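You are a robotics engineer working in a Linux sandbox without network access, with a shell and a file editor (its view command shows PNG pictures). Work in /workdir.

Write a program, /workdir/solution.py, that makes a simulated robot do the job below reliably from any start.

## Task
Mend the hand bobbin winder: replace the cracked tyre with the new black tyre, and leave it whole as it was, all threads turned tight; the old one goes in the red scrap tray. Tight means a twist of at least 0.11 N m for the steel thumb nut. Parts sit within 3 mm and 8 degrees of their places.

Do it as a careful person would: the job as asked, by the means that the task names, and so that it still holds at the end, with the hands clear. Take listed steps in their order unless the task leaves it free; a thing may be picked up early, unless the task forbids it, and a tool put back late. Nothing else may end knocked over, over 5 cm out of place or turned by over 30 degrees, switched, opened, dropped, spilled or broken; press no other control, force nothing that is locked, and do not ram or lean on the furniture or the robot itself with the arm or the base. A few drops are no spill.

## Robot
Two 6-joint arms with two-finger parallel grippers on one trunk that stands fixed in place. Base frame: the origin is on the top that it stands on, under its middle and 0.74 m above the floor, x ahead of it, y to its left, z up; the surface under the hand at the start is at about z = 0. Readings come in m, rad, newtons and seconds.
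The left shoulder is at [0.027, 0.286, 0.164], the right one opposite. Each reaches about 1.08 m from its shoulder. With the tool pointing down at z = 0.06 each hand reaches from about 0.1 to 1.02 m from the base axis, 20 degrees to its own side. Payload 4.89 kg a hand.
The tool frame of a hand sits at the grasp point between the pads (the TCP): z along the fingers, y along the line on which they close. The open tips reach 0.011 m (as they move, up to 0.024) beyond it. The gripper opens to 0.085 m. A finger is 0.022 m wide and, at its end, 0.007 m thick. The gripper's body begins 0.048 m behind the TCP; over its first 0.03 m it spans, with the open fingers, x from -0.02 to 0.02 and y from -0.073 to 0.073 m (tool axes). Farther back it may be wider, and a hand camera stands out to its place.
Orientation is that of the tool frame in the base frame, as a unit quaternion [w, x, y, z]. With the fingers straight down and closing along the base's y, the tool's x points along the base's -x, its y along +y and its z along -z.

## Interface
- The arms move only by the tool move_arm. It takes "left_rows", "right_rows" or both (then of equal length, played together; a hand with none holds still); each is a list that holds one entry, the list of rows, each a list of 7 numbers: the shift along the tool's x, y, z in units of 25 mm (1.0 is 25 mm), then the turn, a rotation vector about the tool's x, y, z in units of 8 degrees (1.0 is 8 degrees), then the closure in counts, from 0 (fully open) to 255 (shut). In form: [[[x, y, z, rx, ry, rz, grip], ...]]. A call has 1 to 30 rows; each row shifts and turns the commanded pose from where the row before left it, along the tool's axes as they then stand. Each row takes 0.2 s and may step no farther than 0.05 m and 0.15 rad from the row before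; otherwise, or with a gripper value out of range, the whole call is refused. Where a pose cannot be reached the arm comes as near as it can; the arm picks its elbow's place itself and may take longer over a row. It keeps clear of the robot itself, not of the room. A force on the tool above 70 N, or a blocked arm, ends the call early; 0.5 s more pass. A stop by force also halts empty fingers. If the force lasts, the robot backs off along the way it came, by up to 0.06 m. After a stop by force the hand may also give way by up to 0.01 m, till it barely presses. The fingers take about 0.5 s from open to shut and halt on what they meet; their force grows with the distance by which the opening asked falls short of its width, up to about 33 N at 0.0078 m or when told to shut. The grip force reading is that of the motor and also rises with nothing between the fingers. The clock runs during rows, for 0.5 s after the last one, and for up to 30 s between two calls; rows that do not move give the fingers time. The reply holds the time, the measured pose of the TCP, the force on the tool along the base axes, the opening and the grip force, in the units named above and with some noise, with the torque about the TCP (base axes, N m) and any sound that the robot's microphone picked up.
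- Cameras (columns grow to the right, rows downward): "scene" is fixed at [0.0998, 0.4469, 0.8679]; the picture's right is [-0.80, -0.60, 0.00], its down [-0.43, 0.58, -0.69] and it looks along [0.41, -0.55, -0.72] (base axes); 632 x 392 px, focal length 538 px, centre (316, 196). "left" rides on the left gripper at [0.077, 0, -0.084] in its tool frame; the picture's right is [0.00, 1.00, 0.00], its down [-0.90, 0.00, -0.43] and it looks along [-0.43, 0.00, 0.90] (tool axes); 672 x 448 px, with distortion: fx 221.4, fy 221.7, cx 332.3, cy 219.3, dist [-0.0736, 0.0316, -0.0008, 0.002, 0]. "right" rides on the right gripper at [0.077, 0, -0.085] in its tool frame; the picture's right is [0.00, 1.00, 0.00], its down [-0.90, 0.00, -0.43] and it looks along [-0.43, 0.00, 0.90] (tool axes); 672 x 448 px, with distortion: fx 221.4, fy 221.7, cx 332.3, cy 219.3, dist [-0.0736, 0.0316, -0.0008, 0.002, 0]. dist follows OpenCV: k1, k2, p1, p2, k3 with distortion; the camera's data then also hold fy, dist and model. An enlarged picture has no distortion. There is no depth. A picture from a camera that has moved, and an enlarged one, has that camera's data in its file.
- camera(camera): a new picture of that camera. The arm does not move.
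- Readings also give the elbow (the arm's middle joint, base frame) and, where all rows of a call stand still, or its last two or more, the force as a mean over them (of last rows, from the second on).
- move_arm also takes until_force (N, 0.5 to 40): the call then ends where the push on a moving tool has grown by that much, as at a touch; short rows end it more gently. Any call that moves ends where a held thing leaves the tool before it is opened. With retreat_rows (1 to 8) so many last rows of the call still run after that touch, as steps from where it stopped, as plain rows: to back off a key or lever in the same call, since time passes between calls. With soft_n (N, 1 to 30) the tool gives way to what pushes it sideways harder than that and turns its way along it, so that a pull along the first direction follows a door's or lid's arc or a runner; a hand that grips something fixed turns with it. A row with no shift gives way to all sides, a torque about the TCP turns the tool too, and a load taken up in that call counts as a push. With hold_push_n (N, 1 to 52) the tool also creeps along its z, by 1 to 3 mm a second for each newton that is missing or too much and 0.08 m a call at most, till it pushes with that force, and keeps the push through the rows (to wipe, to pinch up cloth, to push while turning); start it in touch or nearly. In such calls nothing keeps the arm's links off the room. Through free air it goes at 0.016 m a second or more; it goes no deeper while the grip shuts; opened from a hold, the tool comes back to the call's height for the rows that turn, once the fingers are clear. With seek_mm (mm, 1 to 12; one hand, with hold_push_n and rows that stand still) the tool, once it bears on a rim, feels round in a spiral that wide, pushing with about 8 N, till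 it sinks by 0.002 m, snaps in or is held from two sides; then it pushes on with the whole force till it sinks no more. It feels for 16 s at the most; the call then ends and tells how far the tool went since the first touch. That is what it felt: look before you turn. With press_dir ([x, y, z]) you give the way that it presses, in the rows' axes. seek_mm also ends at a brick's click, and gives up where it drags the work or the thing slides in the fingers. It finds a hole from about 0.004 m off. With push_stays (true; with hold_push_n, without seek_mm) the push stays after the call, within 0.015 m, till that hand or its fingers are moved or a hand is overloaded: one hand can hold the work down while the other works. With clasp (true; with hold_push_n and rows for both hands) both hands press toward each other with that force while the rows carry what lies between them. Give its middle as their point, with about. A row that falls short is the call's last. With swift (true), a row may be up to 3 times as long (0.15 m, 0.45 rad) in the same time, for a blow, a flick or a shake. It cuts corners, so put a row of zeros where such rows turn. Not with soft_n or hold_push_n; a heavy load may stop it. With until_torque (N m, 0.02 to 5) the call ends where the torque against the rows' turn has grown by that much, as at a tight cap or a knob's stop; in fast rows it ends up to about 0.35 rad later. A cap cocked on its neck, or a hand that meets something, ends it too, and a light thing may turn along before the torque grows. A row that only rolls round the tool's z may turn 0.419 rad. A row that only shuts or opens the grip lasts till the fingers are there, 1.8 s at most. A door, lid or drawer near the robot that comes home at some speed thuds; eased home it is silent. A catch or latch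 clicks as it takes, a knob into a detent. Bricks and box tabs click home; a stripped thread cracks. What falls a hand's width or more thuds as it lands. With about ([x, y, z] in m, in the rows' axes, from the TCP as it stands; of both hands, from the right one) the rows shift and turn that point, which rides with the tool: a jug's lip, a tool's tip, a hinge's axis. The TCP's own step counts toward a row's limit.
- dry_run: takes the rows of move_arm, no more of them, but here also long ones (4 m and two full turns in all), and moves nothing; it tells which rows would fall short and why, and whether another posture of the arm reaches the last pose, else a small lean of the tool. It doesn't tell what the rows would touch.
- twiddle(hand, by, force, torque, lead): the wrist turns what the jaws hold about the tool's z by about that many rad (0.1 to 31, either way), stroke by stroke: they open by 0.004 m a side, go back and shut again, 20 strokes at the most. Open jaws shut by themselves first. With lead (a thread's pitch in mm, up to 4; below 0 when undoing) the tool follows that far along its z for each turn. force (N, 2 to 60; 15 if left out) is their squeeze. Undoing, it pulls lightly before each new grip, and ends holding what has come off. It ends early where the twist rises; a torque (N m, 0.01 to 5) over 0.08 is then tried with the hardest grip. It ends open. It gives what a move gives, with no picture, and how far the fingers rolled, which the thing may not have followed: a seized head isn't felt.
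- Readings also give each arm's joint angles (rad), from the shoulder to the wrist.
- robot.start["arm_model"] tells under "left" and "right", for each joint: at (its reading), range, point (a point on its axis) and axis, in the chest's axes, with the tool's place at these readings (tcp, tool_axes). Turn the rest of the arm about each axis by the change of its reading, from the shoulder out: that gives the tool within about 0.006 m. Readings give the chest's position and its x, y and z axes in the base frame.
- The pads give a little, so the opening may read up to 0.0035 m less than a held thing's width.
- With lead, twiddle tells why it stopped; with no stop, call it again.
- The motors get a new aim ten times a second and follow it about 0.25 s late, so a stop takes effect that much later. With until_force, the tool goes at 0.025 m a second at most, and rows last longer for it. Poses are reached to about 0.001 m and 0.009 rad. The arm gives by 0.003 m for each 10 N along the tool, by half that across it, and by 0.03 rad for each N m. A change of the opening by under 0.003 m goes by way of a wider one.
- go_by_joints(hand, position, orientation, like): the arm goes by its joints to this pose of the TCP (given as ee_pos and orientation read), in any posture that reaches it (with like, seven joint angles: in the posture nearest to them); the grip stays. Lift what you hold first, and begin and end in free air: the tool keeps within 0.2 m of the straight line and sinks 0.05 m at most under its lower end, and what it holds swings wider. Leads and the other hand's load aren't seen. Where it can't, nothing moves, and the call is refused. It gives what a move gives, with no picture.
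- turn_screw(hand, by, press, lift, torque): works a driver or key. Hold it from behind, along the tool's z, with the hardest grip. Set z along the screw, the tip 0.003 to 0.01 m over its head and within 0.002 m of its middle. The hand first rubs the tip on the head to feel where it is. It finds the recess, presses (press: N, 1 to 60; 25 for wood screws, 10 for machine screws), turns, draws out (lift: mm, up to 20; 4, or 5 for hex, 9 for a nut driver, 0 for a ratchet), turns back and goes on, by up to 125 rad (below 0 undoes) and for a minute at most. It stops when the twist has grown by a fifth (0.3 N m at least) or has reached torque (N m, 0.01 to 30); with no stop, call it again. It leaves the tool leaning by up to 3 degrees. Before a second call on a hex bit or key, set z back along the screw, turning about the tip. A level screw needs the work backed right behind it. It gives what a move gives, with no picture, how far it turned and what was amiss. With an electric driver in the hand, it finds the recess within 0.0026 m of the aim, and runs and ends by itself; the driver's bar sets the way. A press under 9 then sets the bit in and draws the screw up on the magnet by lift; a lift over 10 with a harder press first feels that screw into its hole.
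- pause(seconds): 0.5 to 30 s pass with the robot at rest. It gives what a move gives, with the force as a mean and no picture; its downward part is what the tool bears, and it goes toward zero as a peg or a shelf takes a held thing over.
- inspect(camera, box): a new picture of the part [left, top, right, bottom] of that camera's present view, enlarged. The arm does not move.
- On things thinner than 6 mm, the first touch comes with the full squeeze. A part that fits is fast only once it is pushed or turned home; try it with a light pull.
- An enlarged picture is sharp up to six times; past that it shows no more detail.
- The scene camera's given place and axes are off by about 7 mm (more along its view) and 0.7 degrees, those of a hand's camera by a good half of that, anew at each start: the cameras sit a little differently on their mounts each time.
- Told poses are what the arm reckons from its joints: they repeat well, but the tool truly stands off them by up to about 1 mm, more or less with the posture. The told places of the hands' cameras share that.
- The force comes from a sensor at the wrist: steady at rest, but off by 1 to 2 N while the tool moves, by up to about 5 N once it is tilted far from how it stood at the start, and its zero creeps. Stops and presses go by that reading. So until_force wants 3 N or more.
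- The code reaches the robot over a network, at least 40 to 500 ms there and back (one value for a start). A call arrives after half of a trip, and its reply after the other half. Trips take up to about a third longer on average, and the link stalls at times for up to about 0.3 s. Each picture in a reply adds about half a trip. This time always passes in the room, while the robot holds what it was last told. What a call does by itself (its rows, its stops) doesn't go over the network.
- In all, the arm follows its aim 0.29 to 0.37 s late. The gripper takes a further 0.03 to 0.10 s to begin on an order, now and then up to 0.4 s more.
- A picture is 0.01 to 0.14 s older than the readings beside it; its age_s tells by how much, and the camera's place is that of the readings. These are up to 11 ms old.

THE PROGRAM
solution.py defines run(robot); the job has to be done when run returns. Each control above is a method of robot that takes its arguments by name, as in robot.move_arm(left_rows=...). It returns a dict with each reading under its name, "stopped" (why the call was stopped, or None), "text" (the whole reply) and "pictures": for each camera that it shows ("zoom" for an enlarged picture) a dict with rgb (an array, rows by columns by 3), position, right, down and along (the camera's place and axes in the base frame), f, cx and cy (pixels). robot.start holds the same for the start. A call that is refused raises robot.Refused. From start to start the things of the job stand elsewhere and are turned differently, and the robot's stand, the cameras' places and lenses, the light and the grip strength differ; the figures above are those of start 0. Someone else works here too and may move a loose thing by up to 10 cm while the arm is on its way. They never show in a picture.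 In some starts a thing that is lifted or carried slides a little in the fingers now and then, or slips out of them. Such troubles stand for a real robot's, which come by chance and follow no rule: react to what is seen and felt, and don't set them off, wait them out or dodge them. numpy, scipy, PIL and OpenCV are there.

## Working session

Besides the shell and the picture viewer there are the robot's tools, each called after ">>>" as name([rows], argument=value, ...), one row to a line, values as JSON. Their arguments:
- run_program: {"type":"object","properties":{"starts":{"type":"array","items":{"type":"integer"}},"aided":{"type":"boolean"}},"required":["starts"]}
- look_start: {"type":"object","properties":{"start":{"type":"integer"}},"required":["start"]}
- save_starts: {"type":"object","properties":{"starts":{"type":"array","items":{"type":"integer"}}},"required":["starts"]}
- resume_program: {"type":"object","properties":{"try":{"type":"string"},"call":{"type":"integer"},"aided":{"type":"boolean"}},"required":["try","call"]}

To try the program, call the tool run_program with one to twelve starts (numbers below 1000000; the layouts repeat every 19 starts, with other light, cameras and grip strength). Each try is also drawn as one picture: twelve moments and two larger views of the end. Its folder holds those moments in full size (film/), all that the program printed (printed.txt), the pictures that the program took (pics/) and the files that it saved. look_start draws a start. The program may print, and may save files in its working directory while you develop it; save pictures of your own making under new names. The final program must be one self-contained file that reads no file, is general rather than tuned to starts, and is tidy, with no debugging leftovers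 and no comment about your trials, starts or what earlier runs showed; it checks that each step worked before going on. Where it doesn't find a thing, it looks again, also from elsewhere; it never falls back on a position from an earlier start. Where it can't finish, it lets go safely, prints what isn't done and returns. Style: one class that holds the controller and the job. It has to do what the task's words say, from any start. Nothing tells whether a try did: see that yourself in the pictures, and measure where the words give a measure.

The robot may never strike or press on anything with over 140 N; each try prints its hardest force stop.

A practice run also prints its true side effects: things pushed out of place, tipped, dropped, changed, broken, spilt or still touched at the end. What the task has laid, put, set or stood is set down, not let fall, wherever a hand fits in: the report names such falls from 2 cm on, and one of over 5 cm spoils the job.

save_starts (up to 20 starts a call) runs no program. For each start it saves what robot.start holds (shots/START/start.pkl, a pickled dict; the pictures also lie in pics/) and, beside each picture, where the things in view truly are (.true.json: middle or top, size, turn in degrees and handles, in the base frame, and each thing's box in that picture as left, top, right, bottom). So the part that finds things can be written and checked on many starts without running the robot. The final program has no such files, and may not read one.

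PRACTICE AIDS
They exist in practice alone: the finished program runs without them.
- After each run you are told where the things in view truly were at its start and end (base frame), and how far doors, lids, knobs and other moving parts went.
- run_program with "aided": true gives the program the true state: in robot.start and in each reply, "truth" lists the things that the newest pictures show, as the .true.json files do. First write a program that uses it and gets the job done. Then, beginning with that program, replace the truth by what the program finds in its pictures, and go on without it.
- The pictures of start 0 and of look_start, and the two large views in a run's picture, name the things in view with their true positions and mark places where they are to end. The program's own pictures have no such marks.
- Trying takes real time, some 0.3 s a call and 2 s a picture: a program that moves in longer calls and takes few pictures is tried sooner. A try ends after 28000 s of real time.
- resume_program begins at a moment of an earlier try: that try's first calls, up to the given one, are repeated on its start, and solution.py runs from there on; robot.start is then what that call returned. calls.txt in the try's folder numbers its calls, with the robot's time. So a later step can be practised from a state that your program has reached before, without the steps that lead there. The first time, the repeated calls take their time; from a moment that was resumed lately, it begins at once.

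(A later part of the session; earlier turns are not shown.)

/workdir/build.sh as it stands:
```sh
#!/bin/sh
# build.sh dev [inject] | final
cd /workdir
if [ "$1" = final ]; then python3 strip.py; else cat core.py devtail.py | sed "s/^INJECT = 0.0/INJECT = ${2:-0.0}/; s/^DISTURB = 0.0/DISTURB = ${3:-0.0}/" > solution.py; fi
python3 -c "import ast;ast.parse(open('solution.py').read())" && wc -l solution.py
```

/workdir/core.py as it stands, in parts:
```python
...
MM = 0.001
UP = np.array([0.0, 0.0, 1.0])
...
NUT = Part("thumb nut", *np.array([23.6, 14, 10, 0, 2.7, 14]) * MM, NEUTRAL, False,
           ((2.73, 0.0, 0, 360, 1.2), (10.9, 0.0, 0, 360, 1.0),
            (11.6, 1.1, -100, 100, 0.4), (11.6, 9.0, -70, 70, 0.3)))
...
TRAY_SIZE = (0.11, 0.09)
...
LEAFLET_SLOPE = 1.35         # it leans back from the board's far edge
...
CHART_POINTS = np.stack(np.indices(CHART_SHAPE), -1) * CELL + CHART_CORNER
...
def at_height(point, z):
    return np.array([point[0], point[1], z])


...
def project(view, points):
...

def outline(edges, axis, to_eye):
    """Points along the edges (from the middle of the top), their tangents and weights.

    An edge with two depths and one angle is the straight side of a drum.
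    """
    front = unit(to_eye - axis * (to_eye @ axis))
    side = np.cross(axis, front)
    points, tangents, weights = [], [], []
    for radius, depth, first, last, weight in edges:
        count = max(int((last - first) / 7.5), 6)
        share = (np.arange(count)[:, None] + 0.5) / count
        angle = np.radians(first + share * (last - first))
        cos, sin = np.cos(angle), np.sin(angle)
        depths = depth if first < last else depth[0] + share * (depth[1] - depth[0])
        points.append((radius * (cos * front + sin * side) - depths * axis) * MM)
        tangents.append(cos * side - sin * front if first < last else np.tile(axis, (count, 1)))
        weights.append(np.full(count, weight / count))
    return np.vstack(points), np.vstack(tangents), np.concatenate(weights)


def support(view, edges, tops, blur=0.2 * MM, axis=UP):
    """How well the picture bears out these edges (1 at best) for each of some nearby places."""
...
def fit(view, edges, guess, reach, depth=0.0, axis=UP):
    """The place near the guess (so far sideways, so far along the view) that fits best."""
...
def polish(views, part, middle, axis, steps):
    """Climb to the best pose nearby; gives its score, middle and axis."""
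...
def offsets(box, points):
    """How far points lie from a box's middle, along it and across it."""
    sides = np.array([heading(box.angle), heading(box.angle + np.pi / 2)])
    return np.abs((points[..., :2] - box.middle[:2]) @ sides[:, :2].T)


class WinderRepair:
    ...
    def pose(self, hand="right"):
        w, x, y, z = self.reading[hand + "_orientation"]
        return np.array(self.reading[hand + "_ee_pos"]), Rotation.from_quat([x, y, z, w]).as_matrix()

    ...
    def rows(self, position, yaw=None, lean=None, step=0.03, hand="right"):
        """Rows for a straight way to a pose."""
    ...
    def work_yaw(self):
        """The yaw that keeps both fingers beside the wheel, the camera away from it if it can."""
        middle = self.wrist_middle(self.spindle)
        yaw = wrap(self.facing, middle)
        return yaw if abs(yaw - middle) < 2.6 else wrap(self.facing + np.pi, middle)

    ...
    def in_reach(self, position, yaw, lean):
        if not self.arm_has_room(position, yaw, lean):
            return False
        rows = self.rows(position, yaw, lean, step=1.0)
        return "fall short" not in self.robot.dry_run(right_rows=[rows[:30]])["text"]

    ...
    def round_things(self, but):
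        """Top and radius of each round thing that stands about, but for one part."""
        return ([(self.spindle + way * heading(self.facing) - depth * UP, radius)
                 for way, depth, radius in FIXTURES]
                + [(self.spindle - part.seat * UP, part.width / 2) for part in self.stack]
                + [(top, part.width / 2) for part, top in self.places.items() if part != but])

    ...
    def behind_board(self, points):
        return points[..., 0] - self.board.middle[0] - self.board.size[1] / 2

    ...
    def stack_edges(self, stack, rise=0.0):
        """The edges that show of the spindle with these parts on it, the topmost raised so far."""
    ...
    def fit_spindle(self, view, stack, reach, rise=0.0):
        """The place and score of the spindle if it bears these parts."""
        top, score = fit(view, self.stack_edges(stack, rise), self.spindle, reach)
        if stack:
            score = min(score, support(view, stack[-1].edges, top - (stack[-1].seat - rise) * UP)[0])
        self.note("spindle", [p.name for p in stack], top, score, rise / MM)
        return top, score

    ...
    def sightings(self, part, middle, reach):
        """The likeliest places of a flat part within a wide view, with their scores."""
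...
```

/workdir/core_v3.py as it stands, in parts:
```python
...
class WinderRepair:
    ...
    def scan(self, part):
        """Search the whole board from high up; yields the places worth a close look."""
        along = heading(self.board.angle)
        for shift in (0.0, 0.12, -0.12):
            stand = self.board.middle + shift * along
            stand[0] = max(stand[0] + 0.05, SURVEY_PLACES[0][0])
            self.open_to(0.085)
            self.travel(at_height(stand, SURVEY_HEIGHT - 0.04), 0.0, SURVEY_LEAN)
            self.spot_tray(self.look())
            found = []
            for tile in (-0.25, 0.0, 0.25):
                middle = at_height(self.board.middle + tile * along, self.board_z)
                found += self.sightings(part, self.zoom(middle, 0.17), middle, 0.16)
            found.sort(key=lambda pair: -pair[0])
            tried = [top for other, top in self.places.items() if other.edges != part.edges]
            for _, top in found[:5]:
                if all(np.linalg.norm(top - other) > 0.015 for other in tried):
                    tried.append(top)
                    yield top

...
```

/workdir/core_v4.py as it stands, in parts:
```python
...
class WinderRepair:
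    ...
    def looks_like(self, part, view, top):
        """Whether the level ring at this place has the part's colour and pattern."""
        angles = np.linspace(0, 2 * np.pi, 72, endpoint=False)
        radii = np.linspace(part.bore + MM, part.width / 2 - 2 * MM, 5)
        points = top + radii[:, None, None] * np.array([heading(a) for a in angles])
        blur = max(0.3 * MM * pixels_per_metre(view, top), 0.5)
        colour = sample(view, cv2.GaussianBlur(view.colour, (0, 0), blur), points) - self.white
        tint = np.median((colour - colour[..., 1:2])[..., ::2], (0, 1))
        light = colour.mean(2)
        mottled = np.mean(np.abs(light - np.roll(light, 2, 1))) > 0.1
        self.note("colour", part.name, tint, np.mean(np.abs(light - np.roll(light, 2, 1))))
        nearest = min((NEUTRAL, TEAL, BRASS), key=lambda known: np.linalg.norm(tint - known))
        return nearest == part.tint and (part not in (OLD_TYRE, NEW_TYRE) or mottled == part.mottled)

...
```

```bash
cd /workdir; sed -n 720,1190p solution.py
```

```text
                self.spot_board(self.aim(self.overview))
                self.spot_tray(self.overview)
                return
        raise RuntimeError("the hand's camera could not be lined up on the nut")

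    # ---- The spindle

    def stack_edges(self, stack, rise=0.0):
        """The edges that show of the spindle with these parts on it, the topmost raised so far."""
        if not stack:
            return TIP_EDGES + FOOT_EDGES
        edges = () if NUT in stack else TIP_EDGES
        if len(stack) == 2:
            edges += lowered(PULLEY.edges[:2], PULLEY.seat)
        for part in stack[1:-1]:
            edges += lowered([(r, d, -75, 75, 0.3) for r, d, first, _, _ in part.edges
                              if r > 10 and first < 0], part.seat)
        return edges + lowered(stack[-1].edges, stack[-1].seat - rise)

    def fit_spindle(self, view, stack, reach, rise=0.0):
        """The place and score of the spindle if it bears these parts."""
        top, score = fit(view, self.stack_edges(stack, rise), self.spindle, reach)
        if stack:
            score = min(score, support(view, stack[-1].edges, top - (stack[-1].seat - rise) * UP)[0])
        return top, score

    def check_spindle(self, part):
        """Look whether the part is seated on the spindle, and keep the stack's list true."""
        others = [other for other in self.stack if other != part]
        rises = (0.0, 2.5 * MM, NUT_RISE - MM) if part == NUT else (0.0,)
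        for attempt in range(4):
            if attempt == 2:
                self.survey()
            self.open_to(max(part.width, NUT.width) + 0.012)
            self.travel(at_height(self.spindle, self.carry_z + attempt % 2 * 0.04), self.work_yaw())
            view = self.zoom(self.spindle - 0.02 * UP, 0.04)
            bare_top, bare_score = self.fit_spindle(view, others, 0.015)
            top, score = max((self.fit_spindle(view, others + [part], 0.015, rise) for rise in rises),
                             key=lambda pair: pair[1])
            if score > max(SEEN, bare_score - 0.12):
                self.spindle = top
                if part != NUT or self.gauge_nut():
                    self.stack = others + [part]
                    return True
            if bare_score > POSED:
                self.spindle = bare_top
                break
        self.stack = others
        return False

    def gauge_nut(self):
        """Feel how far the nut stands over its seat, then see its place truly; True if it is felt."""
        height = self.touch_nut()
        if height is None or height < self.spindle[2] - 2 * MM:
            return False
        self.rise = height - self.spindle[2]
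        self.open_to(NUT.width + 0.012)
        view = self.zoom(self.spindle - 0.02 * UP, 0.04)
        top, score = fit(view, NUT.edges, self.spindle + self.rise * UP, 8 * MM)
        if score > 0.7 * SEEN:
            self.spindle = top - self.rise * UP
        return True

    # ---- Finding loose parts

    def best_bearing(self, part, top, axis, dislike):
        """The yaw, lean and slide in reach that leave the hand most room round a part, or None."""
        heights = self.obstacles(part)
        padded = cv2.GaussianBlur(cv2.dilate(heights, np.ones((9, 9), np.uint8)), (0, 0), 3)
        yaws = self.wrist_middle(top) + np.radians(np.arange(-150, 151, 10))
        options, work = grid(yaws, LEANS, SLIDES), self.work_yaw()
        costs = np.full(len(options), np.inf)
        for index, (yaw, lean, slide) in enumerate(options):
            point = grasp_point(part, top, axis, yaw, lean, slide)
            if self.arm_has_room(point, yaw, lean):
                span = grasp_kind(part, axis, yaw, lean)[1]
                points = point + hand_points(span) @ hand_axes(yaw, lean).T
                depths = heights[cell_of(points)] - points[:, 2]
                clash = (depths[depths > MM] + 3 * MM).sum()
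                crowding = np.maximum(padded[cell_of(points)] - points[:, 2], 0).sum()
                overhang = max(self.beyond_board(points).max(), 0)
                if clash < 0.25:
                    costs[index] = (20 * clash + 0.2 * crowding + 0.2 * overhang + 20 * abs(slide)
                                    + 0.002 * abs(yaw - work) + dislike(yaw, lean))
        for _ in range(50):
            if np.isinf(costs.min()):
                break
            yaw, lean, slide = options[costs.argmin()]
            if self.in_reach(grasp_point(part, top, axis, yaw, lean, slide), yaw, lean):
                return yaw, lean, slide
            alike = (options[:, 1] == lean) * np.exp(-(options[:, 0] - yaw) ** 2 / 0.3)
            costs += np.where(alike == 1, np.inf, 0.1 * alike)
        return None

    def go_over(self, part, top, axis, dislike):
        """Travel to the best pose above a place; True if there is one."""
        bearing = self.best_bearing(part, top, axis, dislike)
        if bearing is None:
            return False
        yaw, lean, self.slide = bearing
        return self.travel(grasp_point(part, top, axis, *bearing), yaw, lean)

    def make_ready(self, part, top, axis=UP):
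        """Bring the open hand over a part, turned as is best for taking it."""
        arrived = self.go_over(part, top, axis, lambda yaw, lean: (
            grasp_kind(part, axis, yaw, lean)[0]
            + sum(0.5 * np.cos(yaw - other) ** 8 for other in self.balked)))
        self.open_to(grasp_kind(part, axis, *self.bearing())[1] + PLAY)
        return arrived

    def see_part(self, part, guess, reach, least):
        """Look at a loose part from where the hand is; True if it lies flat near the guess."""
        view, relief = self.zoom(guess, reach + 0.02), self.relief()
        found = []
        for level in np.unique(relief[cell_of(guess + square(reach, 5 * MM))]):
            top, score = fit(view, part.edges, at_height(guess, level + part.height), reach)
            if np.abs(relief[cell_of(top + square(4 * MM, 4 * MM))] - level).min() < MM:
                found.append((score, top))
        score, top = max(found, key=lambda pair: pair[0], default=(0.0, guess))
        if score > least and self.looks_like(part, view, top):
            self.places[part] = top
            return True
        return False

    def hover_over(self, part, guess, least):
        """Go over a place, ready to grasp; True if the part is seen lying flat there."""
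        for _ in range(3):
            if not (self.make_ready(part, guess) and self.see_part(part, guess, 0.03, least)):
                return False
            if np.linalg.norm(self.places[part] - guess) < 5 * MM:
                return True
            guess = self.places[part]
        return False

    def see_lie(self, part, guess):
        """Look from three sides how a part lies near the guess; gives place and axis, or None."""
        above, views = at_height(guess, self.carry_z - part.hold), []
        self.open_to(0.045)
        for wanted in self.wrist_middle(guess) + np.array([-0.8, 0.8, 2.4]):
            if not self.go_over(part, above, UP,
                                lambda yaw, lean: 0.05 * abs(yaw - wanted) + 0.3 * abs(lean)):
                return None
            views.append(self.zoom(guess, 0.05))
        floor = cv2.erode(self.relief(), np.ones((9, 9), np.uint8))
        taken = np.array([top - 5 * MM * UP for top, radius in self.round_things(part) if radius > 8 * MM])

        def vacant(middle):
            return (middle[2] > floor[cell_of(middle)] + 2 * MM and self.in_work_area(middle)
                    and np.linalg.norm(taken - middle, axis=1).min() > 7 * MM)

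        score, middle, axis = fit_pose(views, part, guess, 0.03, vacant)
        top = middle + part.thickness / 2 * UP
        ring = (top, UP) if axis[2] > 0.99 else (middle, axis)
        agreeing = [view for view in views if self.looks_like(part, view, *ring)]
        weakest = min(pose_support([view], part, middle[None], axis, 0.3 * MM)[0] for view in views)
        least = 0.8 * POSED if part == NUT else POSED  # a fluted rim draws weaker edges
        return (top, axis) if min(score, weakest / 0.8) > least and len(agreeing) > 1 else None

    def changes(self, part):
        """Yields the places where something stands out that was not there at first."""
        self.open_to(WIDE)
        self.travel(self.overview.tcp, 0.0, SURVEY_LEAN)
        view = self.look()
        self.spot_tray(view)
        surface = self.relief() + 8 * MM
        change = np.abs(chart(view, surface) - chart(self.overview, surface)).max(2)
        for top, radius in self.round_things(part) + [(self.spindle, NUT.width / 2)]:
            parallax = (top - view.eye) * (top[2] - surface[cell_of(top)]) / (view.eye[2] - top[2])
            paint_disc(change, top + parallax, radius + 4 * MM, 0)
        change = np.minimum(change, 0.4)
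        change = cv2.GaussianBlur(change, (0, 0), 3) - cv2.GaussianBlur(change, (0, 0), 10)
        change *= self.in_work_area(CHART_POINTS)
        for _ in range(5):
            cell = np.unravel_index(change.argmax(), CHART_SHAPE)
            place = at_height(CHART_POINTS[cell], surface[cell])
            if change[cell] < 0.05:
                return
            paint_disc(change, place, 0.025, 0)
            yield place

    def sightings(self, part, middle, reach):
        """The likeliest places of a flat part within a wide view, with their scores."""
        view, relief, found = self.zoom(middle, reach + 0.01), self.relief(), []
        for tile in middle + square(reach, 0.04):
            tops = tile + square(0.02, MM)
            tops[:, 2] = relief[cell_of(tops)] + part.height
            pixel = project(view, tops.mean(0))
            if np.all(pixel > -40) and np.all(pixel < np.array(view.colour.shape[1::-1]) + 40):
                scores = support(view, part.edges, tops, 0.7 * MM) * self.in_work_area(tops)
                found.append((scores.max(), tops[scores.argmax()]))
        return found

    def scan(self, part, shift, least, tried):
        """Search the board from high up, so far along it; yields new places worth a close look."""
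        along = heading(self.board.angle)
        stand = self.board.middle + shift * along
        stand[0] = max(stand[0] + 0.05, SURVEY_PLACES[0][0])
        self.open_to(WIDE)
        self.travel(at_height(stand, SURVEY_HEIGHT - 0.04), 0.0, SURVEY_LEAN)
        found = []
        for tile in (-0.25, 0.0, 0.25):
            found += self.sightings(part, at_height(self.board.middle + tile * along, self.board_z), 0.16)
        found.sort(key=lambda pair: -pair[0])
        for score, top in found[:8]:
            if score > least and np.linalg.norm((np.array(tried) - top)[:, :2], axis=1).min() > 0.018:
                tried.append(top)
                yield top

    def likely_places(self, part):
        """Yields the places to look for a loose part, the likeliest first."""
        if part in self.places:
            yield self.places.pop(part)
        tried = [top for top, _ in self.round_things(part)]
        yield from self.scan(part, 0.0, 0.9 * FLAT, tried)
        if NUT not in self.stack:    # the work has begun, so the part may have fallen
            yield from self.changes(part)
            yield self.spindle - 0.02 * UP
        for shift in (0.12, -0.12):
            yield from self.scan(part, shift, 0.6 * SEEN, tried)

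    def find(self, part):
        """Bring the hand over a loose part, searching for it and laying it flat if need be."""
        for _ in range(2 * TRIES):
            for guess in self.likely_places(part):
                if self.hover_over(part, guess, FLAT):
                    return
                lie = self.see_lie(part, guess)
                if lie is not None:
                    break
            else:
                raise RuntimeError(f"the {part.name} was not found within reach")
            top, axis = lie
            if (axis[2] > 0.99 and self.hover_over(part, top, SEEN)
                    and abs(self.places[part][2] - top[2]) < 4 * MM):
                return
            self.places[part] = top
            if self.make_ready(part, top, axis) and self.lift(part, top, axis):
                self.lay_down_held()
        raise RuntimeError(f"the {part.name} could not be laid flat")

    # ---- Handling parts

    def reach_round(self, part, top, axis=UP):
        """Feel down round a part with open fingers; True if they got deep enough."""
        (yaw, lean), slide = self.bearing(), 0.0 if part in self.stack else self.slide
        point = grasp_point(part, top, axis, yaw, lean, slide)
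        if not self.settle(at_height(point, self.carry_z - 3 * MM)):
            return False
        self.feel(point[2], 4 * MM, 5)
        tcp, axes = self.pose()
        _, span, level = grasp_kind(part, axis, yaw, lean)
        self.grasp = SimpleNamespace(part=part, span=span, level=level, awry=axis[2] < 1,
                                     square=abs(level) < 0.1 and not slide,
                                     top=axes.T @ (top - tcp) * (1, 0, 1))
        return tcp[2] < point[2] + 4 * MM + (sag(part, axis) if span != part.width else 0.0)

    def twiddle(self, **options):
        """Turn the nut between the fingers until the wrist has a reason to stop; gives that."""
        self.closure["right"] = None
        for _ in range(6):
            self.reading = self.robot.twiddle(hand="right", force=30, **options)
            reason = self.reading["stopped"] or ""
            if reason:
                break
        if "still held" in reason:
            self.set_fingers(SHUT)
        else:
            self.open_to(NUT.width + 0.012)
        return reason

    def lift(self, part, top, axis=UP):
        """Take the part that the hand is over, unscrewing it if need be; True if it is held."""
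        if self.reach_round(part, top, axis):
            if part == NUT and part in self.stack:
                self.twiddle(by=-31, lead=-PITCH)
            else:
                self.set_fingers(SHUT)
        if self.holds() and self.feel(self.carry_z + sag(part, axis), 5 * MM, 10) and self.holds():
            self.stack = [other for other in self.stack if other != part]
            self.places.pop(part, None)
            self.balked = []
            return True
        self.balked.append(self.bearing()[0])
        self.open_to(grasp_kind(part, axis, *self.bearing())[1] + PLAY)
        return False

    def fetch(self, part):
        """Get a part into the fingers, from the spindle or from where it lies; True if held."""
        if self.holds():
            return True
        if part not in self.places and self.check_spindle(part):
            return self.lift(part, self.spindle + (self.rise if part == NUT else -part.seat) * UP)
        self.find(part)
        return self.lift(part, self.places[part])

    def free_spot(self, part):
        """A place on the board near the spindle with room all round."""
        free = np.uint8(self.obstacles(part) < self.board_z + 3 * MM)
        for spot in self.blocked:
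            paint_disc(free, spot, 0.02, 0)
        spots = at_height(self.spindle, self.board_z) + square(0.2, 0.01)
        room = np.minimum(cv2.distanceTransform(free, cv2.DIST_L2, 5)[cell_of(spots)] * CELL,
                          -self.beyond_board(spots) - 0.02)
        near = spots - self.spindle + 0.1 * heading(self.facing)
        cost = np.linalg.norm(near[:, :2], axis=1) + 10 * np.maximum(0.05 - room, 0)
        ranked = spots[np.argsort(cost)[:200:5]]
        return next((spot for spot in ranked if self.in_reach(spot + 0.02 * UP, self.work_yaw(), 0.0)),
                    ranked[0])

    def set_down(self, spot):
        """Stand the held part on a place; True if it was held all the way and is seen flat there."""
        part, level = self.grasp.part, self.grasp.level
        top, slack = spot + part.height * UP, 0.02 if self.grasp.awry else 8 * MM
        if not (self.go_over(part, top, UP, lambda yaw, lean: abs(lean - level)) and self.holds()):
            return False
        point = grasp_point(part, top, UP, *self.bearing())
        if self.feel(point[2] + slack + 5 * MM, 5 * MM, 6):
            self.feel(point[2] - 0.012, 2 * MM, 3.5)
        held = self.holds()
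        if held and self.tcp[2] > point[2] + slack:
            self.blocked.append(spot)
            return False
        self.open_to(part.width + 0.012)
        self.places[part] = top
        self.move(at_height(self.tcp, point[2] + 0.04))
        return held and self.see_part(part, top, 0.012, SEEN)

    def lay_down_held(self):
        """If a part is still in the fingers, stand it on the board, or else right where it is."""
        for _ in range(TRIES):
            if self.holds():
                self.set_down(self.free_spot(self.grasp.part))
        if self.holds():
            self.feel(self.board_z, 3 * MM, 4)
            self.open_to(self.grasp.span + 0.012)

    def lay_aside(self, part):
        for _ in range(TRIES):
            if self.fetch(part) and self.set_down(self.free_spot(part)):
                return
        raise RuntimeError(f"the {part.name} could not be laid aside")

    def in_tray(self, part):
        """Whether the part was last seen on the tray's floor."""
        return np.all(offsets(self.tray, self.places[part]) < (np.array(TRAY_SIZE) - part.width) / 2)

    def find_tray(self):
        """Look at the tray from close by, and survey the table if it is not where it was."""
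        self.travel(at_height(self.tray.middle + 0.055 * heading(0.0), self.carry_z), 0.0)
        if not self.spot_tray(self.look()) and self.survey() is None:
            raise RuntimeError("the tray was not found again")

    def scrap(self, part):
        for _ in range(TRIES):
            if self.fetch(part):
                self.find_tray()
                spot = at_height(self.tray.middle, self.board_z + TRAY_FLOOR)
                if self.holds() and self.set_down(spot) and self.in_tray(part):
                    return
        raise RuntimeError(f"the {part.name} could not be laid in the tray")

    def see_in_hand(self, view):
        """The held part's offset from the TCP, or None if it has slid or tipped in the fingers."""
        tcp, axes = self.pose()
        expected = tcp + axes @ self.grasp.top
        found = []
        for tilt in np.radians((0, -5, 5, -10, 10, -17, 17)):
            axis = -axes @ [np.sin(tilt), 0.0, np.cos(tilt)]
            found.append((*fit(view, self.grasp.part.edges, expected, 4 * MM, axis=axis), tilt))
        _, score, tilt = max(found, key=lambda item: item[1] - 0.2 * abs(item[2]))
        level = found[0][0]
        if score < 0.7 * SEEN or abs(tilt) > 0.1 or np.linalg.norm(level - expected) > 2 * MM:
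            return None
        return level - tcp

    def thread_on(self, part):
        """Lower the held part over the spindle; True if it went down to where it belongs."""
        yaw = self.work_yaw()
        beside = self.spindle + (CARRY + 8 * MM) * UP + 0.015 * heading(yaw)
        if not (self.grasp.square and self.travel(beside, yaw) and self.holds()):
            return False
        view = self.zoom(self.spindle, 0.042)
        offset = self.see_in_hand(view)
        top, score = self.fit_spindle(view, self.stack, 8 * MM)
        if score < SEEN or offset is None:
            return False
        self.spindle = top
        aim = top - offset
        if part == NEW_TYRE:
            aim -= 0.3 * MM * heading(self.facing)
        seated = aim[2] - part.seat + (NUT_RISE - MM if part == NUT else 0.0)
        if not self.settle(aim + (part.height - TIP_DEPTH + 2.5 * MM) * UP):
            return False
        # A firm push lets the chamfers centre the part; where it bears on a rim, it feels round.
        for _ in range(3):
            self.feel(seated + 1.5 * MM, 1.5 * MM, 10)
            if self.tcp[2] < seated + 2.5 * MM or not self.holds():
                break
            self.play([[0] * 6 + [SHUT]] * 5, hold_push_n=8, seek_mm=2.5)
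            if self.tcp[2] < seated + 2.5 * MM or not self.holds():
                break
        else:
            return False
        self.feel(seated - 2 * MM, MM, 3.5)
        return True

    def put_on(self, part):
        for _ in range(TRIES + 2):
            if not self.fetch(part):
                continue
            if not self.thread_on(part):
                self.lay_down_held()
            if part in self.places and self.stack == [PULLEY] and not self.check_spindle(PULLEY):
                self.put_on(PULLEY)
            elif self.check_spindle(part):
                return
        raise RuntimeError(f"the {part.name} could not be put on the spindle")

    def tighten(self):
        """Turn the nut down until the twist has risen and it is felt to sit on the bobbin."""
        for _ in range(TRIES):
            if NUT not in self.stack:
                self.put_on(NUT)
            twisted = (self.reach_round(NUT, self.spindle + self.rise * UP)
                       and "torque asked for" in self.twiddle(by=31, lead=PITCH, torque=TIGHT))
            if self.check_spindle(NUT) and twisted:
                if self.rise < 1.5 * MM:
                    return
                self.lay_aside(NUT)  # it bound too high up, so it is started afresh
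        raise RuntimeError("the nut did not come tight")

    # ---- The job

    def withdraw(self):
        """Set down what is held and take the hand up and clear."""
        self.lay_down_held()
        if self.tcp[2] < 0.25 and self.spindle is not None:
            self.travel(at_height(self.spindle, 0.25), self.work_yaw())

    def run(self):
        steps = [("take the left hand aside", self.clear_the_way),
                 ("find the winder and the tray", self.look_round),
                 ("line up the camera", self.calibrate),
                 ("find the new tyre", lambda: self.find(NEW_TYRE)),
                 ("take off the nut", lambda: self.lay_aside(NUT)),
                 ("take off the bobbin", lambda: self.lay_aside(BOBBIN)),
                 ("take off the flange", lambda: self.lay_aside(FLANGE)),
                 ("lay the cracked tyre in the tray", lambda: self.scrap(OLD_TYRE)),
                 ("put on the new tyre", lambda: self.put_on(NEW_TYRE)),
                 ("put back the flange", lambda: self.put_on(FLANGE)),
                 ("put back the bobbin", lambda: self.put_on(BOBBIN)),
                 ("put back the nut", lambda: self.put_on(NUT)),
                 ("tighten the nut", self.tighten),
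                 ("take the hand clear", self.withdraw)]
        try:
            while steps:
                steps[0][1]()
                steps.pop(0)
            print("The winder is mended.")
        except Exception as trouble:  # whatever it is, nothing may stay in the fingers
            print(f"Stopped: {trouble}. Not done: {', '.join(name for name, _ in steps)}.")
            with suppress(RuntimeError, self.robot.Refused):
                self.withdraw()


def run(robot):
    WinderRepair(robot).run()
```

```bash
cd /workdir; cp core.py core_v6.py; cp solution.py sol_before_tidy.py; cat strip.py; awk 'length>100{print FILENAME":"FNR": "$0}' solution.py; grep -n "stack_edges" core.py devtail.py
```

```text
import re
s=open('core.py').read()
s=s.replace('''    def note(self, *things):
        pass

''','')
s=''.join(l for l in s.splitlines(True) if not l.strip().startswith('self.note('))
assert 'note(' not in s
open('solution.py','w').write(s)
solution.py:58: FOOT_EDGES = ((6.5, 51.3, -130, 130, 1.0), (3.0, (40, 50), -88, -88, 0.2), (3.0, (40, 50), 88, 88, 0.2))
solution.py:136:     """Points on the body, wrist and camera of the hand, and on its fingers as they shut to a span."""
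solution.py:309:     score, middle, axis = max((polish(views, part, middle, way, (0.5, 0.3)) for way in (axis, -axis)),
solution.py:391:         return np.array(self.reading[hand + "_ee_pos"]), Rotation.from_quat([x, y, z, w]).as_matrix()
solution.py:422:             self.reading = self.robot.move_arm(**{hand + "_rows": [rows[first:first + 30]]}, **options)
solution.py:479:         """Whether the elbow stays off the wall and the wrist off the leaflet, at and above a pose."""
solution.py:539:         points = centre + np.linspace(part.bore + MM, part.width / 2 - 2 * MM, 5)[:, None, None] * ways
solution.py:587:         return np.maximum(heights, np.float32(LEAFLET_SLOPE * (self.behind_board(CHART_POINTS) - 0.01)))
solution.py:717:             pixels = [project(view, fit(view, NUT.edges, self.spindle, 2 * MM)[0]) for view in views]
solution.py:743:             score = min(score, support(view, stack[-1].edges, top - (stack[-1].seat - rise) * UP)[0])
solution.py:757:             top, score = max((self.fit_spindle(view, others + [part], 0.015, rise) for rise in rises),
solution.py:771:         """Feel how far the nut stands over its seat, then see its place truly; True if it is felt."""
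solution.py:864:         taken = np.array([top - 5 * MM * UP for top, radius in self.round_things(part) if radius > 8 * MM])
solution.py:921:             found += self.sightings(part, at_height(self.board.middle + tile * along, self.board_z), 0.16)
solution.py:924:             if score > least and np.linalg.norm((np.array(tried) - top)[:, :2], axis=1).min() > 0.018:
solution.py:1026:         return next((spot for spot in ranked if self.in_reach(spot + 0.02 * UP, self.work_yaw(), 0.0)),
solution.py:1030:         """Stand the held part on a place; True if it was held all the way and is seen flat there."""
solution.py:1064:         return np.all(offsets(self.tray, self.places[part]) < (np.array(TRAY_SIZE) - part.width) / 2)
core.py:628:            top, score = max((fit(close, self.stack_edges(self.stack),
core.py:734:    def stack_edges(self, stack, rise=0.0):
core.py:748:        top, score = fit(view, self.stack_edges(stack, rise), self.spindle, reach)
```

```bash
cd /workdir; cat > tidy1.py <<'EOF'
s=open('core.py').read()
def rep(a,b):
    global s
    assert s.count(a)==1,(s.count(a),a)
    s=s.replace(a,b)
rep('''FOOT_EDGES = ((6.5, 51.3, -130, 130, 1.0), (3.0, (40, 50), -88, -88, 0.2), (3.0, (40, 50), 88, 88, 0.2))
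''','''FOOT_EDGES = ((6.5, 51.3, -130, 130, 1.0),
              (3.0, (40, 50), -88, -88, 0.2), (3.0, (40, 50), 88, 88, 0.2))
''')
rep('''"""Points on the body, wrist and camera of the hand, and on its fingers as they shut to a span."""''',
    '''"""Points on the hand's body, wrist and camera, and on its fingers as they shut to a span."""''')
rep('''    score, middle, axis = max((polish(views, part, middle, way, (0.5, 0.3)) for way in (axis, -axis)),
                              key=lambda pose: pose[0])
''','''    found = [polish(views, part, middle, way, (0.5, 0.3)) for way in (axis, -axis)]
    score, middle, axis = max(found, key=lambda pose: pose[0])
''')
rep('''        return np.array(self.reading[hand + "_ee_pos"]), Rotation.from_quat([x, y, z, w]).as_matrix()
''','''        axes = Rotation.from_quat([x, y, z, w]).as_matrix()
        return np.array(self.reading[hand + "_ee_pos"]), axes
''')
rep('''            self.reading = self.robot.move_arm(**{hand + "_rows": [rows[first:first + 30]]}, **options)
''','''            options[hand + "_rows"] = [rows[first:first + 30]]
            self.reading = self.robot.move_arm(**options)
''')
rep('''"""Whether the elbow stays off the wall and the wrist off the leaflet, at and above a pose."""''',
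    '''"""Whether the elbow clears the wall and the wrist the leaflet, at and above a pose."""''')
rep('''        points = centre + np.linspace(part.bore + MM, part.width / 2 - 2 * MM, 5)[:, None, None] * ways
''','''        radii = np.linspace(part.bore + MM, part.width / 2 - 2 * MM, 5)
        points = centre + radii[:, None, None] * ways
''')
rep('''        return np.maximum(heights, np.float32(LEAFLET_SLOPE * (self.behind_board(CHART_POINTS) - 0.01)))
''','''        leaflet = LEAFLET_SLOPE * (self.behind_board(CHART_POINTS) - 0.01)
        return np.maximum(heights, np.float32(leaflet))
''')
rep('''            pixels = [project(view, fit(view, NUT.edges, self.spindle, 2 * MM)[0]) for view in views]
''','''            pixels = [project(view, fit(view, NUT.edges, self.spindle, 2 * MM)[0])
                      for view in views]
''')
rep('''            score = min(score, support(view, stack[-1].edges, top - (stack[-1].seat - rise) * UP)[0])
''','''            topmost = top - (stack[-1].seat - rise) * UP
            score = min(score, support(view, stack[-1].edges, topmost)[0])
''')
rep('''            top, score = max((self.fit_spindle(view, others + [part], 0.015, rise) for rise in rises),
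                             key=lambda pair: pair[1])
''','''            found = [self.fit_spindle(view, others + [part], 0.015, rise) for rise in rises]
            top, score = max(found, key=lambda pair: pair[1])
''')
rep('''"""Feel how far the nut stands over its seat, then see its place truly; True if it is felt."""''',
    '''"""Feel how far the nut stands over its seat, then see its place; True if it is felt."""''')
rep('''        taken = np.array([top - 5 * MM * UP for top, radius in self.round_things(part) if radius > 8 * MM])
''','''        taken = np.array([top - 5 * MM * UP
                          for top, radius in self.round_things(part) if radius > 8 * MM])
''')
rep('''            found += self.sightings(part, at_height(self.board.middle + tile * along, self.board_z), 0.16)
''','''            middle = at_height(self.board.middle + tile * along, self.board_z)
            found += self.sightings(part, middle, 0.16)
''')
rep('''            if score > least and np.linalg.norm((np.array(tried) - top)[:, :2], axis=1).min() > 0.018:
''','''            apart = np.linalg.norm((np.array(tried) - top)[:, :2], axis=1).min()
            if score > least and apart > 0.018:
''')
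rep('''        return next((spot for spot in ranked if self.in_reach(spot + 0.02 * UP, self.work_yaw(), 0.0)),
                    ranked[0])
''','''        within = (spot for spot in ranked if self.in_reach(spot + 0.02 * UP, self.work_yaw(), 0.0))
        return next(within, ranked[0])
''')
rep('''"""Stand the held part on a place; True if it was held all the way and is seen flat there."""''',
    '''"""Stand the held part on a place; True if it was held all the way and is seen there."""''')
rep('''        return np.all(offsets(self.tray, self.places[part]) < (np.array(TRAY_SIZE) - part.width) / 2)
''','''        room = (np.array(TRAY_SIZE) - part.width) / 2
        return np.all(offsets(self.tray, self.places[part]) < room)
''')
# stack_edges becomes a plain function
old=s[s.index('    def stack_edges(self'):s.index('    def fit_spindle(')]
rep(old,'')
new=''.join(l[4:] if l.startswith('    ') else l for l in old.splitlines(True)).replace('(self, stack','(stack')
rep('def outline(edges', new+'\ndef outline(edges')
s=s.replace('self.stack_edges(','stack_edges(')
open('core.py','w').write(s)
EOF
python3 tidy1.py && ./build.sh final && awk 'length>100{print FILENAME":"FNR": "$0}' solution.py; diff sol_before_tidy.py solution.py; grep -n "move_arm\|def play" devtail.py
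```

```text
1198 solution.py
58c58,59
< FOOT_EDGES = ((6.5, 51.3, -130, 130, 1.0), (3.0, (40, 50), -88, -88, 0.2), (3.0, (40, 50), 88, 88, 0.2))
---
> FOOT_EDGES = ((6.5, 51.3, -130, 130, 1.0),
>               (3.0, (40, 50), -88, -88, 0.2), (3.0, (40, 50), 88, 88, 0.2))
136c137
<     """Points on the body, wrist and camera of the hand, and on its fingers as they shut to a span."""
---
>     """Points on the hand's body, wrist and camera, and on its fingers as they shut to a span."""
210a212,224
> def stack_edges(stack, rise=0.0):
>     """The edges that show of the spindle with these parts on it, the topmost raised so far."""
>     if not stack:
>         return TIP_EDGES + FOOT_EDGES
>     edges = () if NUT in stack else TIP_EDGES
>     if len(stack) == 2:
>         edges += lowered(PULLEY.edges[:2], PULLEY.seat)
>     for part in stack[1:-1]:
>         edges += lowered([(r, d, -75, 75, 0.3) for r, d, first, _, _ in part.edges
>                           if r > 10 and first < 0], part.seat)
>     return edges + lowered(stack[-1].edges, stack[-1].seat - rise)
> 
> 
309,310c323,324
<     score, middle, axis = max((polish(views, part, middle, way, (0.5, 0.3)) for way in (axis, -axis)),
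<                               key=lambda pose: pose[0])
---
>     found = [polish(views, part, middle, way, (0.5, 0.3)) for way in (axis, -axis)]
>     score, middle, axis = max(found, key=lambda pose: pose[0])
391c405,406
<         return np.array(self.reading[hand + "_ee_pos"]), Rotation.from_quat([x, y, z, w]).as_matrix()
---
>         axes = Rotation.from_quat([x, y, z, w]).as_matrix()
>         return np.array(self.reading[hand + "_ee_pos"]), axes
422c437,438
<             self.reading = self.robot.move_arm(**{hand + "_rows": [rows[first:first + 30]]}, **options)
---
>             options[hand + "_rows"] = [rows[first:first + 30]]
>             self.reading = self.robot.move_arm(**options)
479c495
<         """Whether the elbow stays off the wall and the wrist off the leaflet, at and above a pose."""
---
>         """Whether the elbow clears the wall and the wrist the leaflet, at and above a pose."""
539c555,556
<         points = centre + np.linspace(part.bore + MM, part.width / 2 - 2 * MM, 5)[:, None, None] * ways
---
>         radii = np.linspace(part.bore + MM, part.width / 2 - 2 * MM, 5)
>         points = centre + radii[:, None, None] * ways
587c604,605
<         return np.maximum(heights, np.float32(LEAFLET_SLOPE * (self.behind_board(CHART_POINTS) - 0.01)))
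---
>         leaflet = LEAFLET_SLOPE * (self.behind_board(CHART_POINTS) - 0.01)
>         return np.maximum(heights, np.float32(leaflet))
624c642
<             top, score = max((fit(close, self.stack_edges(self.stack),
---
>             top, score = max((fit(close, stack_edges(self.stack),
717c735,736
<             pixels = [project(view, fit(view, NUT.edges, self.spindle, 2 * MM)[0]) for view in views]
---
>             pixels = [project(view, fit(view, NUT.edges, self.spindle, 2 * MM)[0])
>                       for view in views]
727,738d745
<     def stack_edges(self, stack, rise=0.0):
<         """The edges that show of the spindle with these parts on it, the topmost raised so far."""
<         if not stack:
<             return TIP_EDGES + FOOT_EDGES
<         edges = () if NUT in stack else TIP_EDGES
<         if len(stack) == 2:
<             edges += lowered(PULLEY.edges[:2], PULLEY.seat)
<         for part in stack[1:-1]:
<             edges += lowered([(r, d, -75, 75, 0.3) for r, d, first, _, _ in part.edges
<                               if r > 10 and first < 0], part.seat)
<         return edges + lowered(stack[-1].edges, stack[-1].seat - rise)
< 
741c748
<         top, score = fit(view, self.stack_edges(stack, rise), self.spindle, reach)
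---
>         top, score = fit(view, stack_edges(stack, rise), self.spindle, reach)
743c750,751
<             score = min(score, support(view, stack[-1].edges, top - (stack[-1].seat - rise) * UP)[0])
---
>             topmost = top - (stack[-1].seat - rise) * UP
>             score = min(score, support(view, stack[-1].edges, topmost)[0])
757,758c765,766
<             top, score = max((self.fit_spindle(view, others + [part], 0.015, rise) for rise in rises),
<                              key=lambda pair: pair[1])
---
>             found = [self.fit_spindle(view, others + [part], 0.015, rise) for rise in rises]
>             top, score = max(found, key=lambda pair: pair[1])
771c779
<         """Feel how far the nut stands over its seat, then see its place truly; True if it is felt."""
---
>         """Feel how far the nut stands over its seat, then see its place; True if it is felt."""
864c872,873
<         taken = np.array([top - 5 * MM * UP for top, radius in self.round_things(part) if radius > 8 * MM])
---
>         taken = np.array([top - 5 * MM * UP
>                           for top, radius in self.round_things(part) if radius > 8 * MM])
921c930,931
<             found += self.sightings(part, at_height(self.board.middle + tile * along, self.board_z), 0.16)
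---
>             middle = at_height(self.board.middle + tile * along, self.board_z)
>             found += self.sightings(part, middle, 0.16)
924c934,935
<             if score > least and np.linalg.norm((np.array(tried) - top)[:, :2], axis=1).min() > 0.018:
---
>             apart = np.linalg.norm((np.array(tried) - top)[:, :2], axis=1).min()
>             if score > least and apart > 0.018:
1026,1027c1037,1038
<         return next((spot for spot in ranked if self.in_reach(spot + 0.02 * UP, self.work_yaw(), 0.0)),
<                     ranked[0])
---
>         within = (spot for spot in ranked if self.in_reach(spot + 0.02 * UP, self.work_yaw(), 0.0))
>         return next(within, ranked[0])
1030c1041
<         """Stand the held part on a place; True if it was held all the way and is seen flat there."""
---
>         """Stand the held part on a place; True if it was held all the way and is seen there."""
1064c1075,1076
<         return np.all(offsets(self.tray, self.places[part]) < (np.array(TRAY_SIZE) - part.width) / 2)
---
>         room = (np.array(TRAY_SIZE) - part.width) / 2
>         return np.all(offsets(self.tray, self.places[part]) < room)
24:            if INJECT and name == "move_arm" and list(kw) == ["right_rows"] and J.holds() and not J.grasp.awry and J.tcp[2] > J.carry_z - 0.005:
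```

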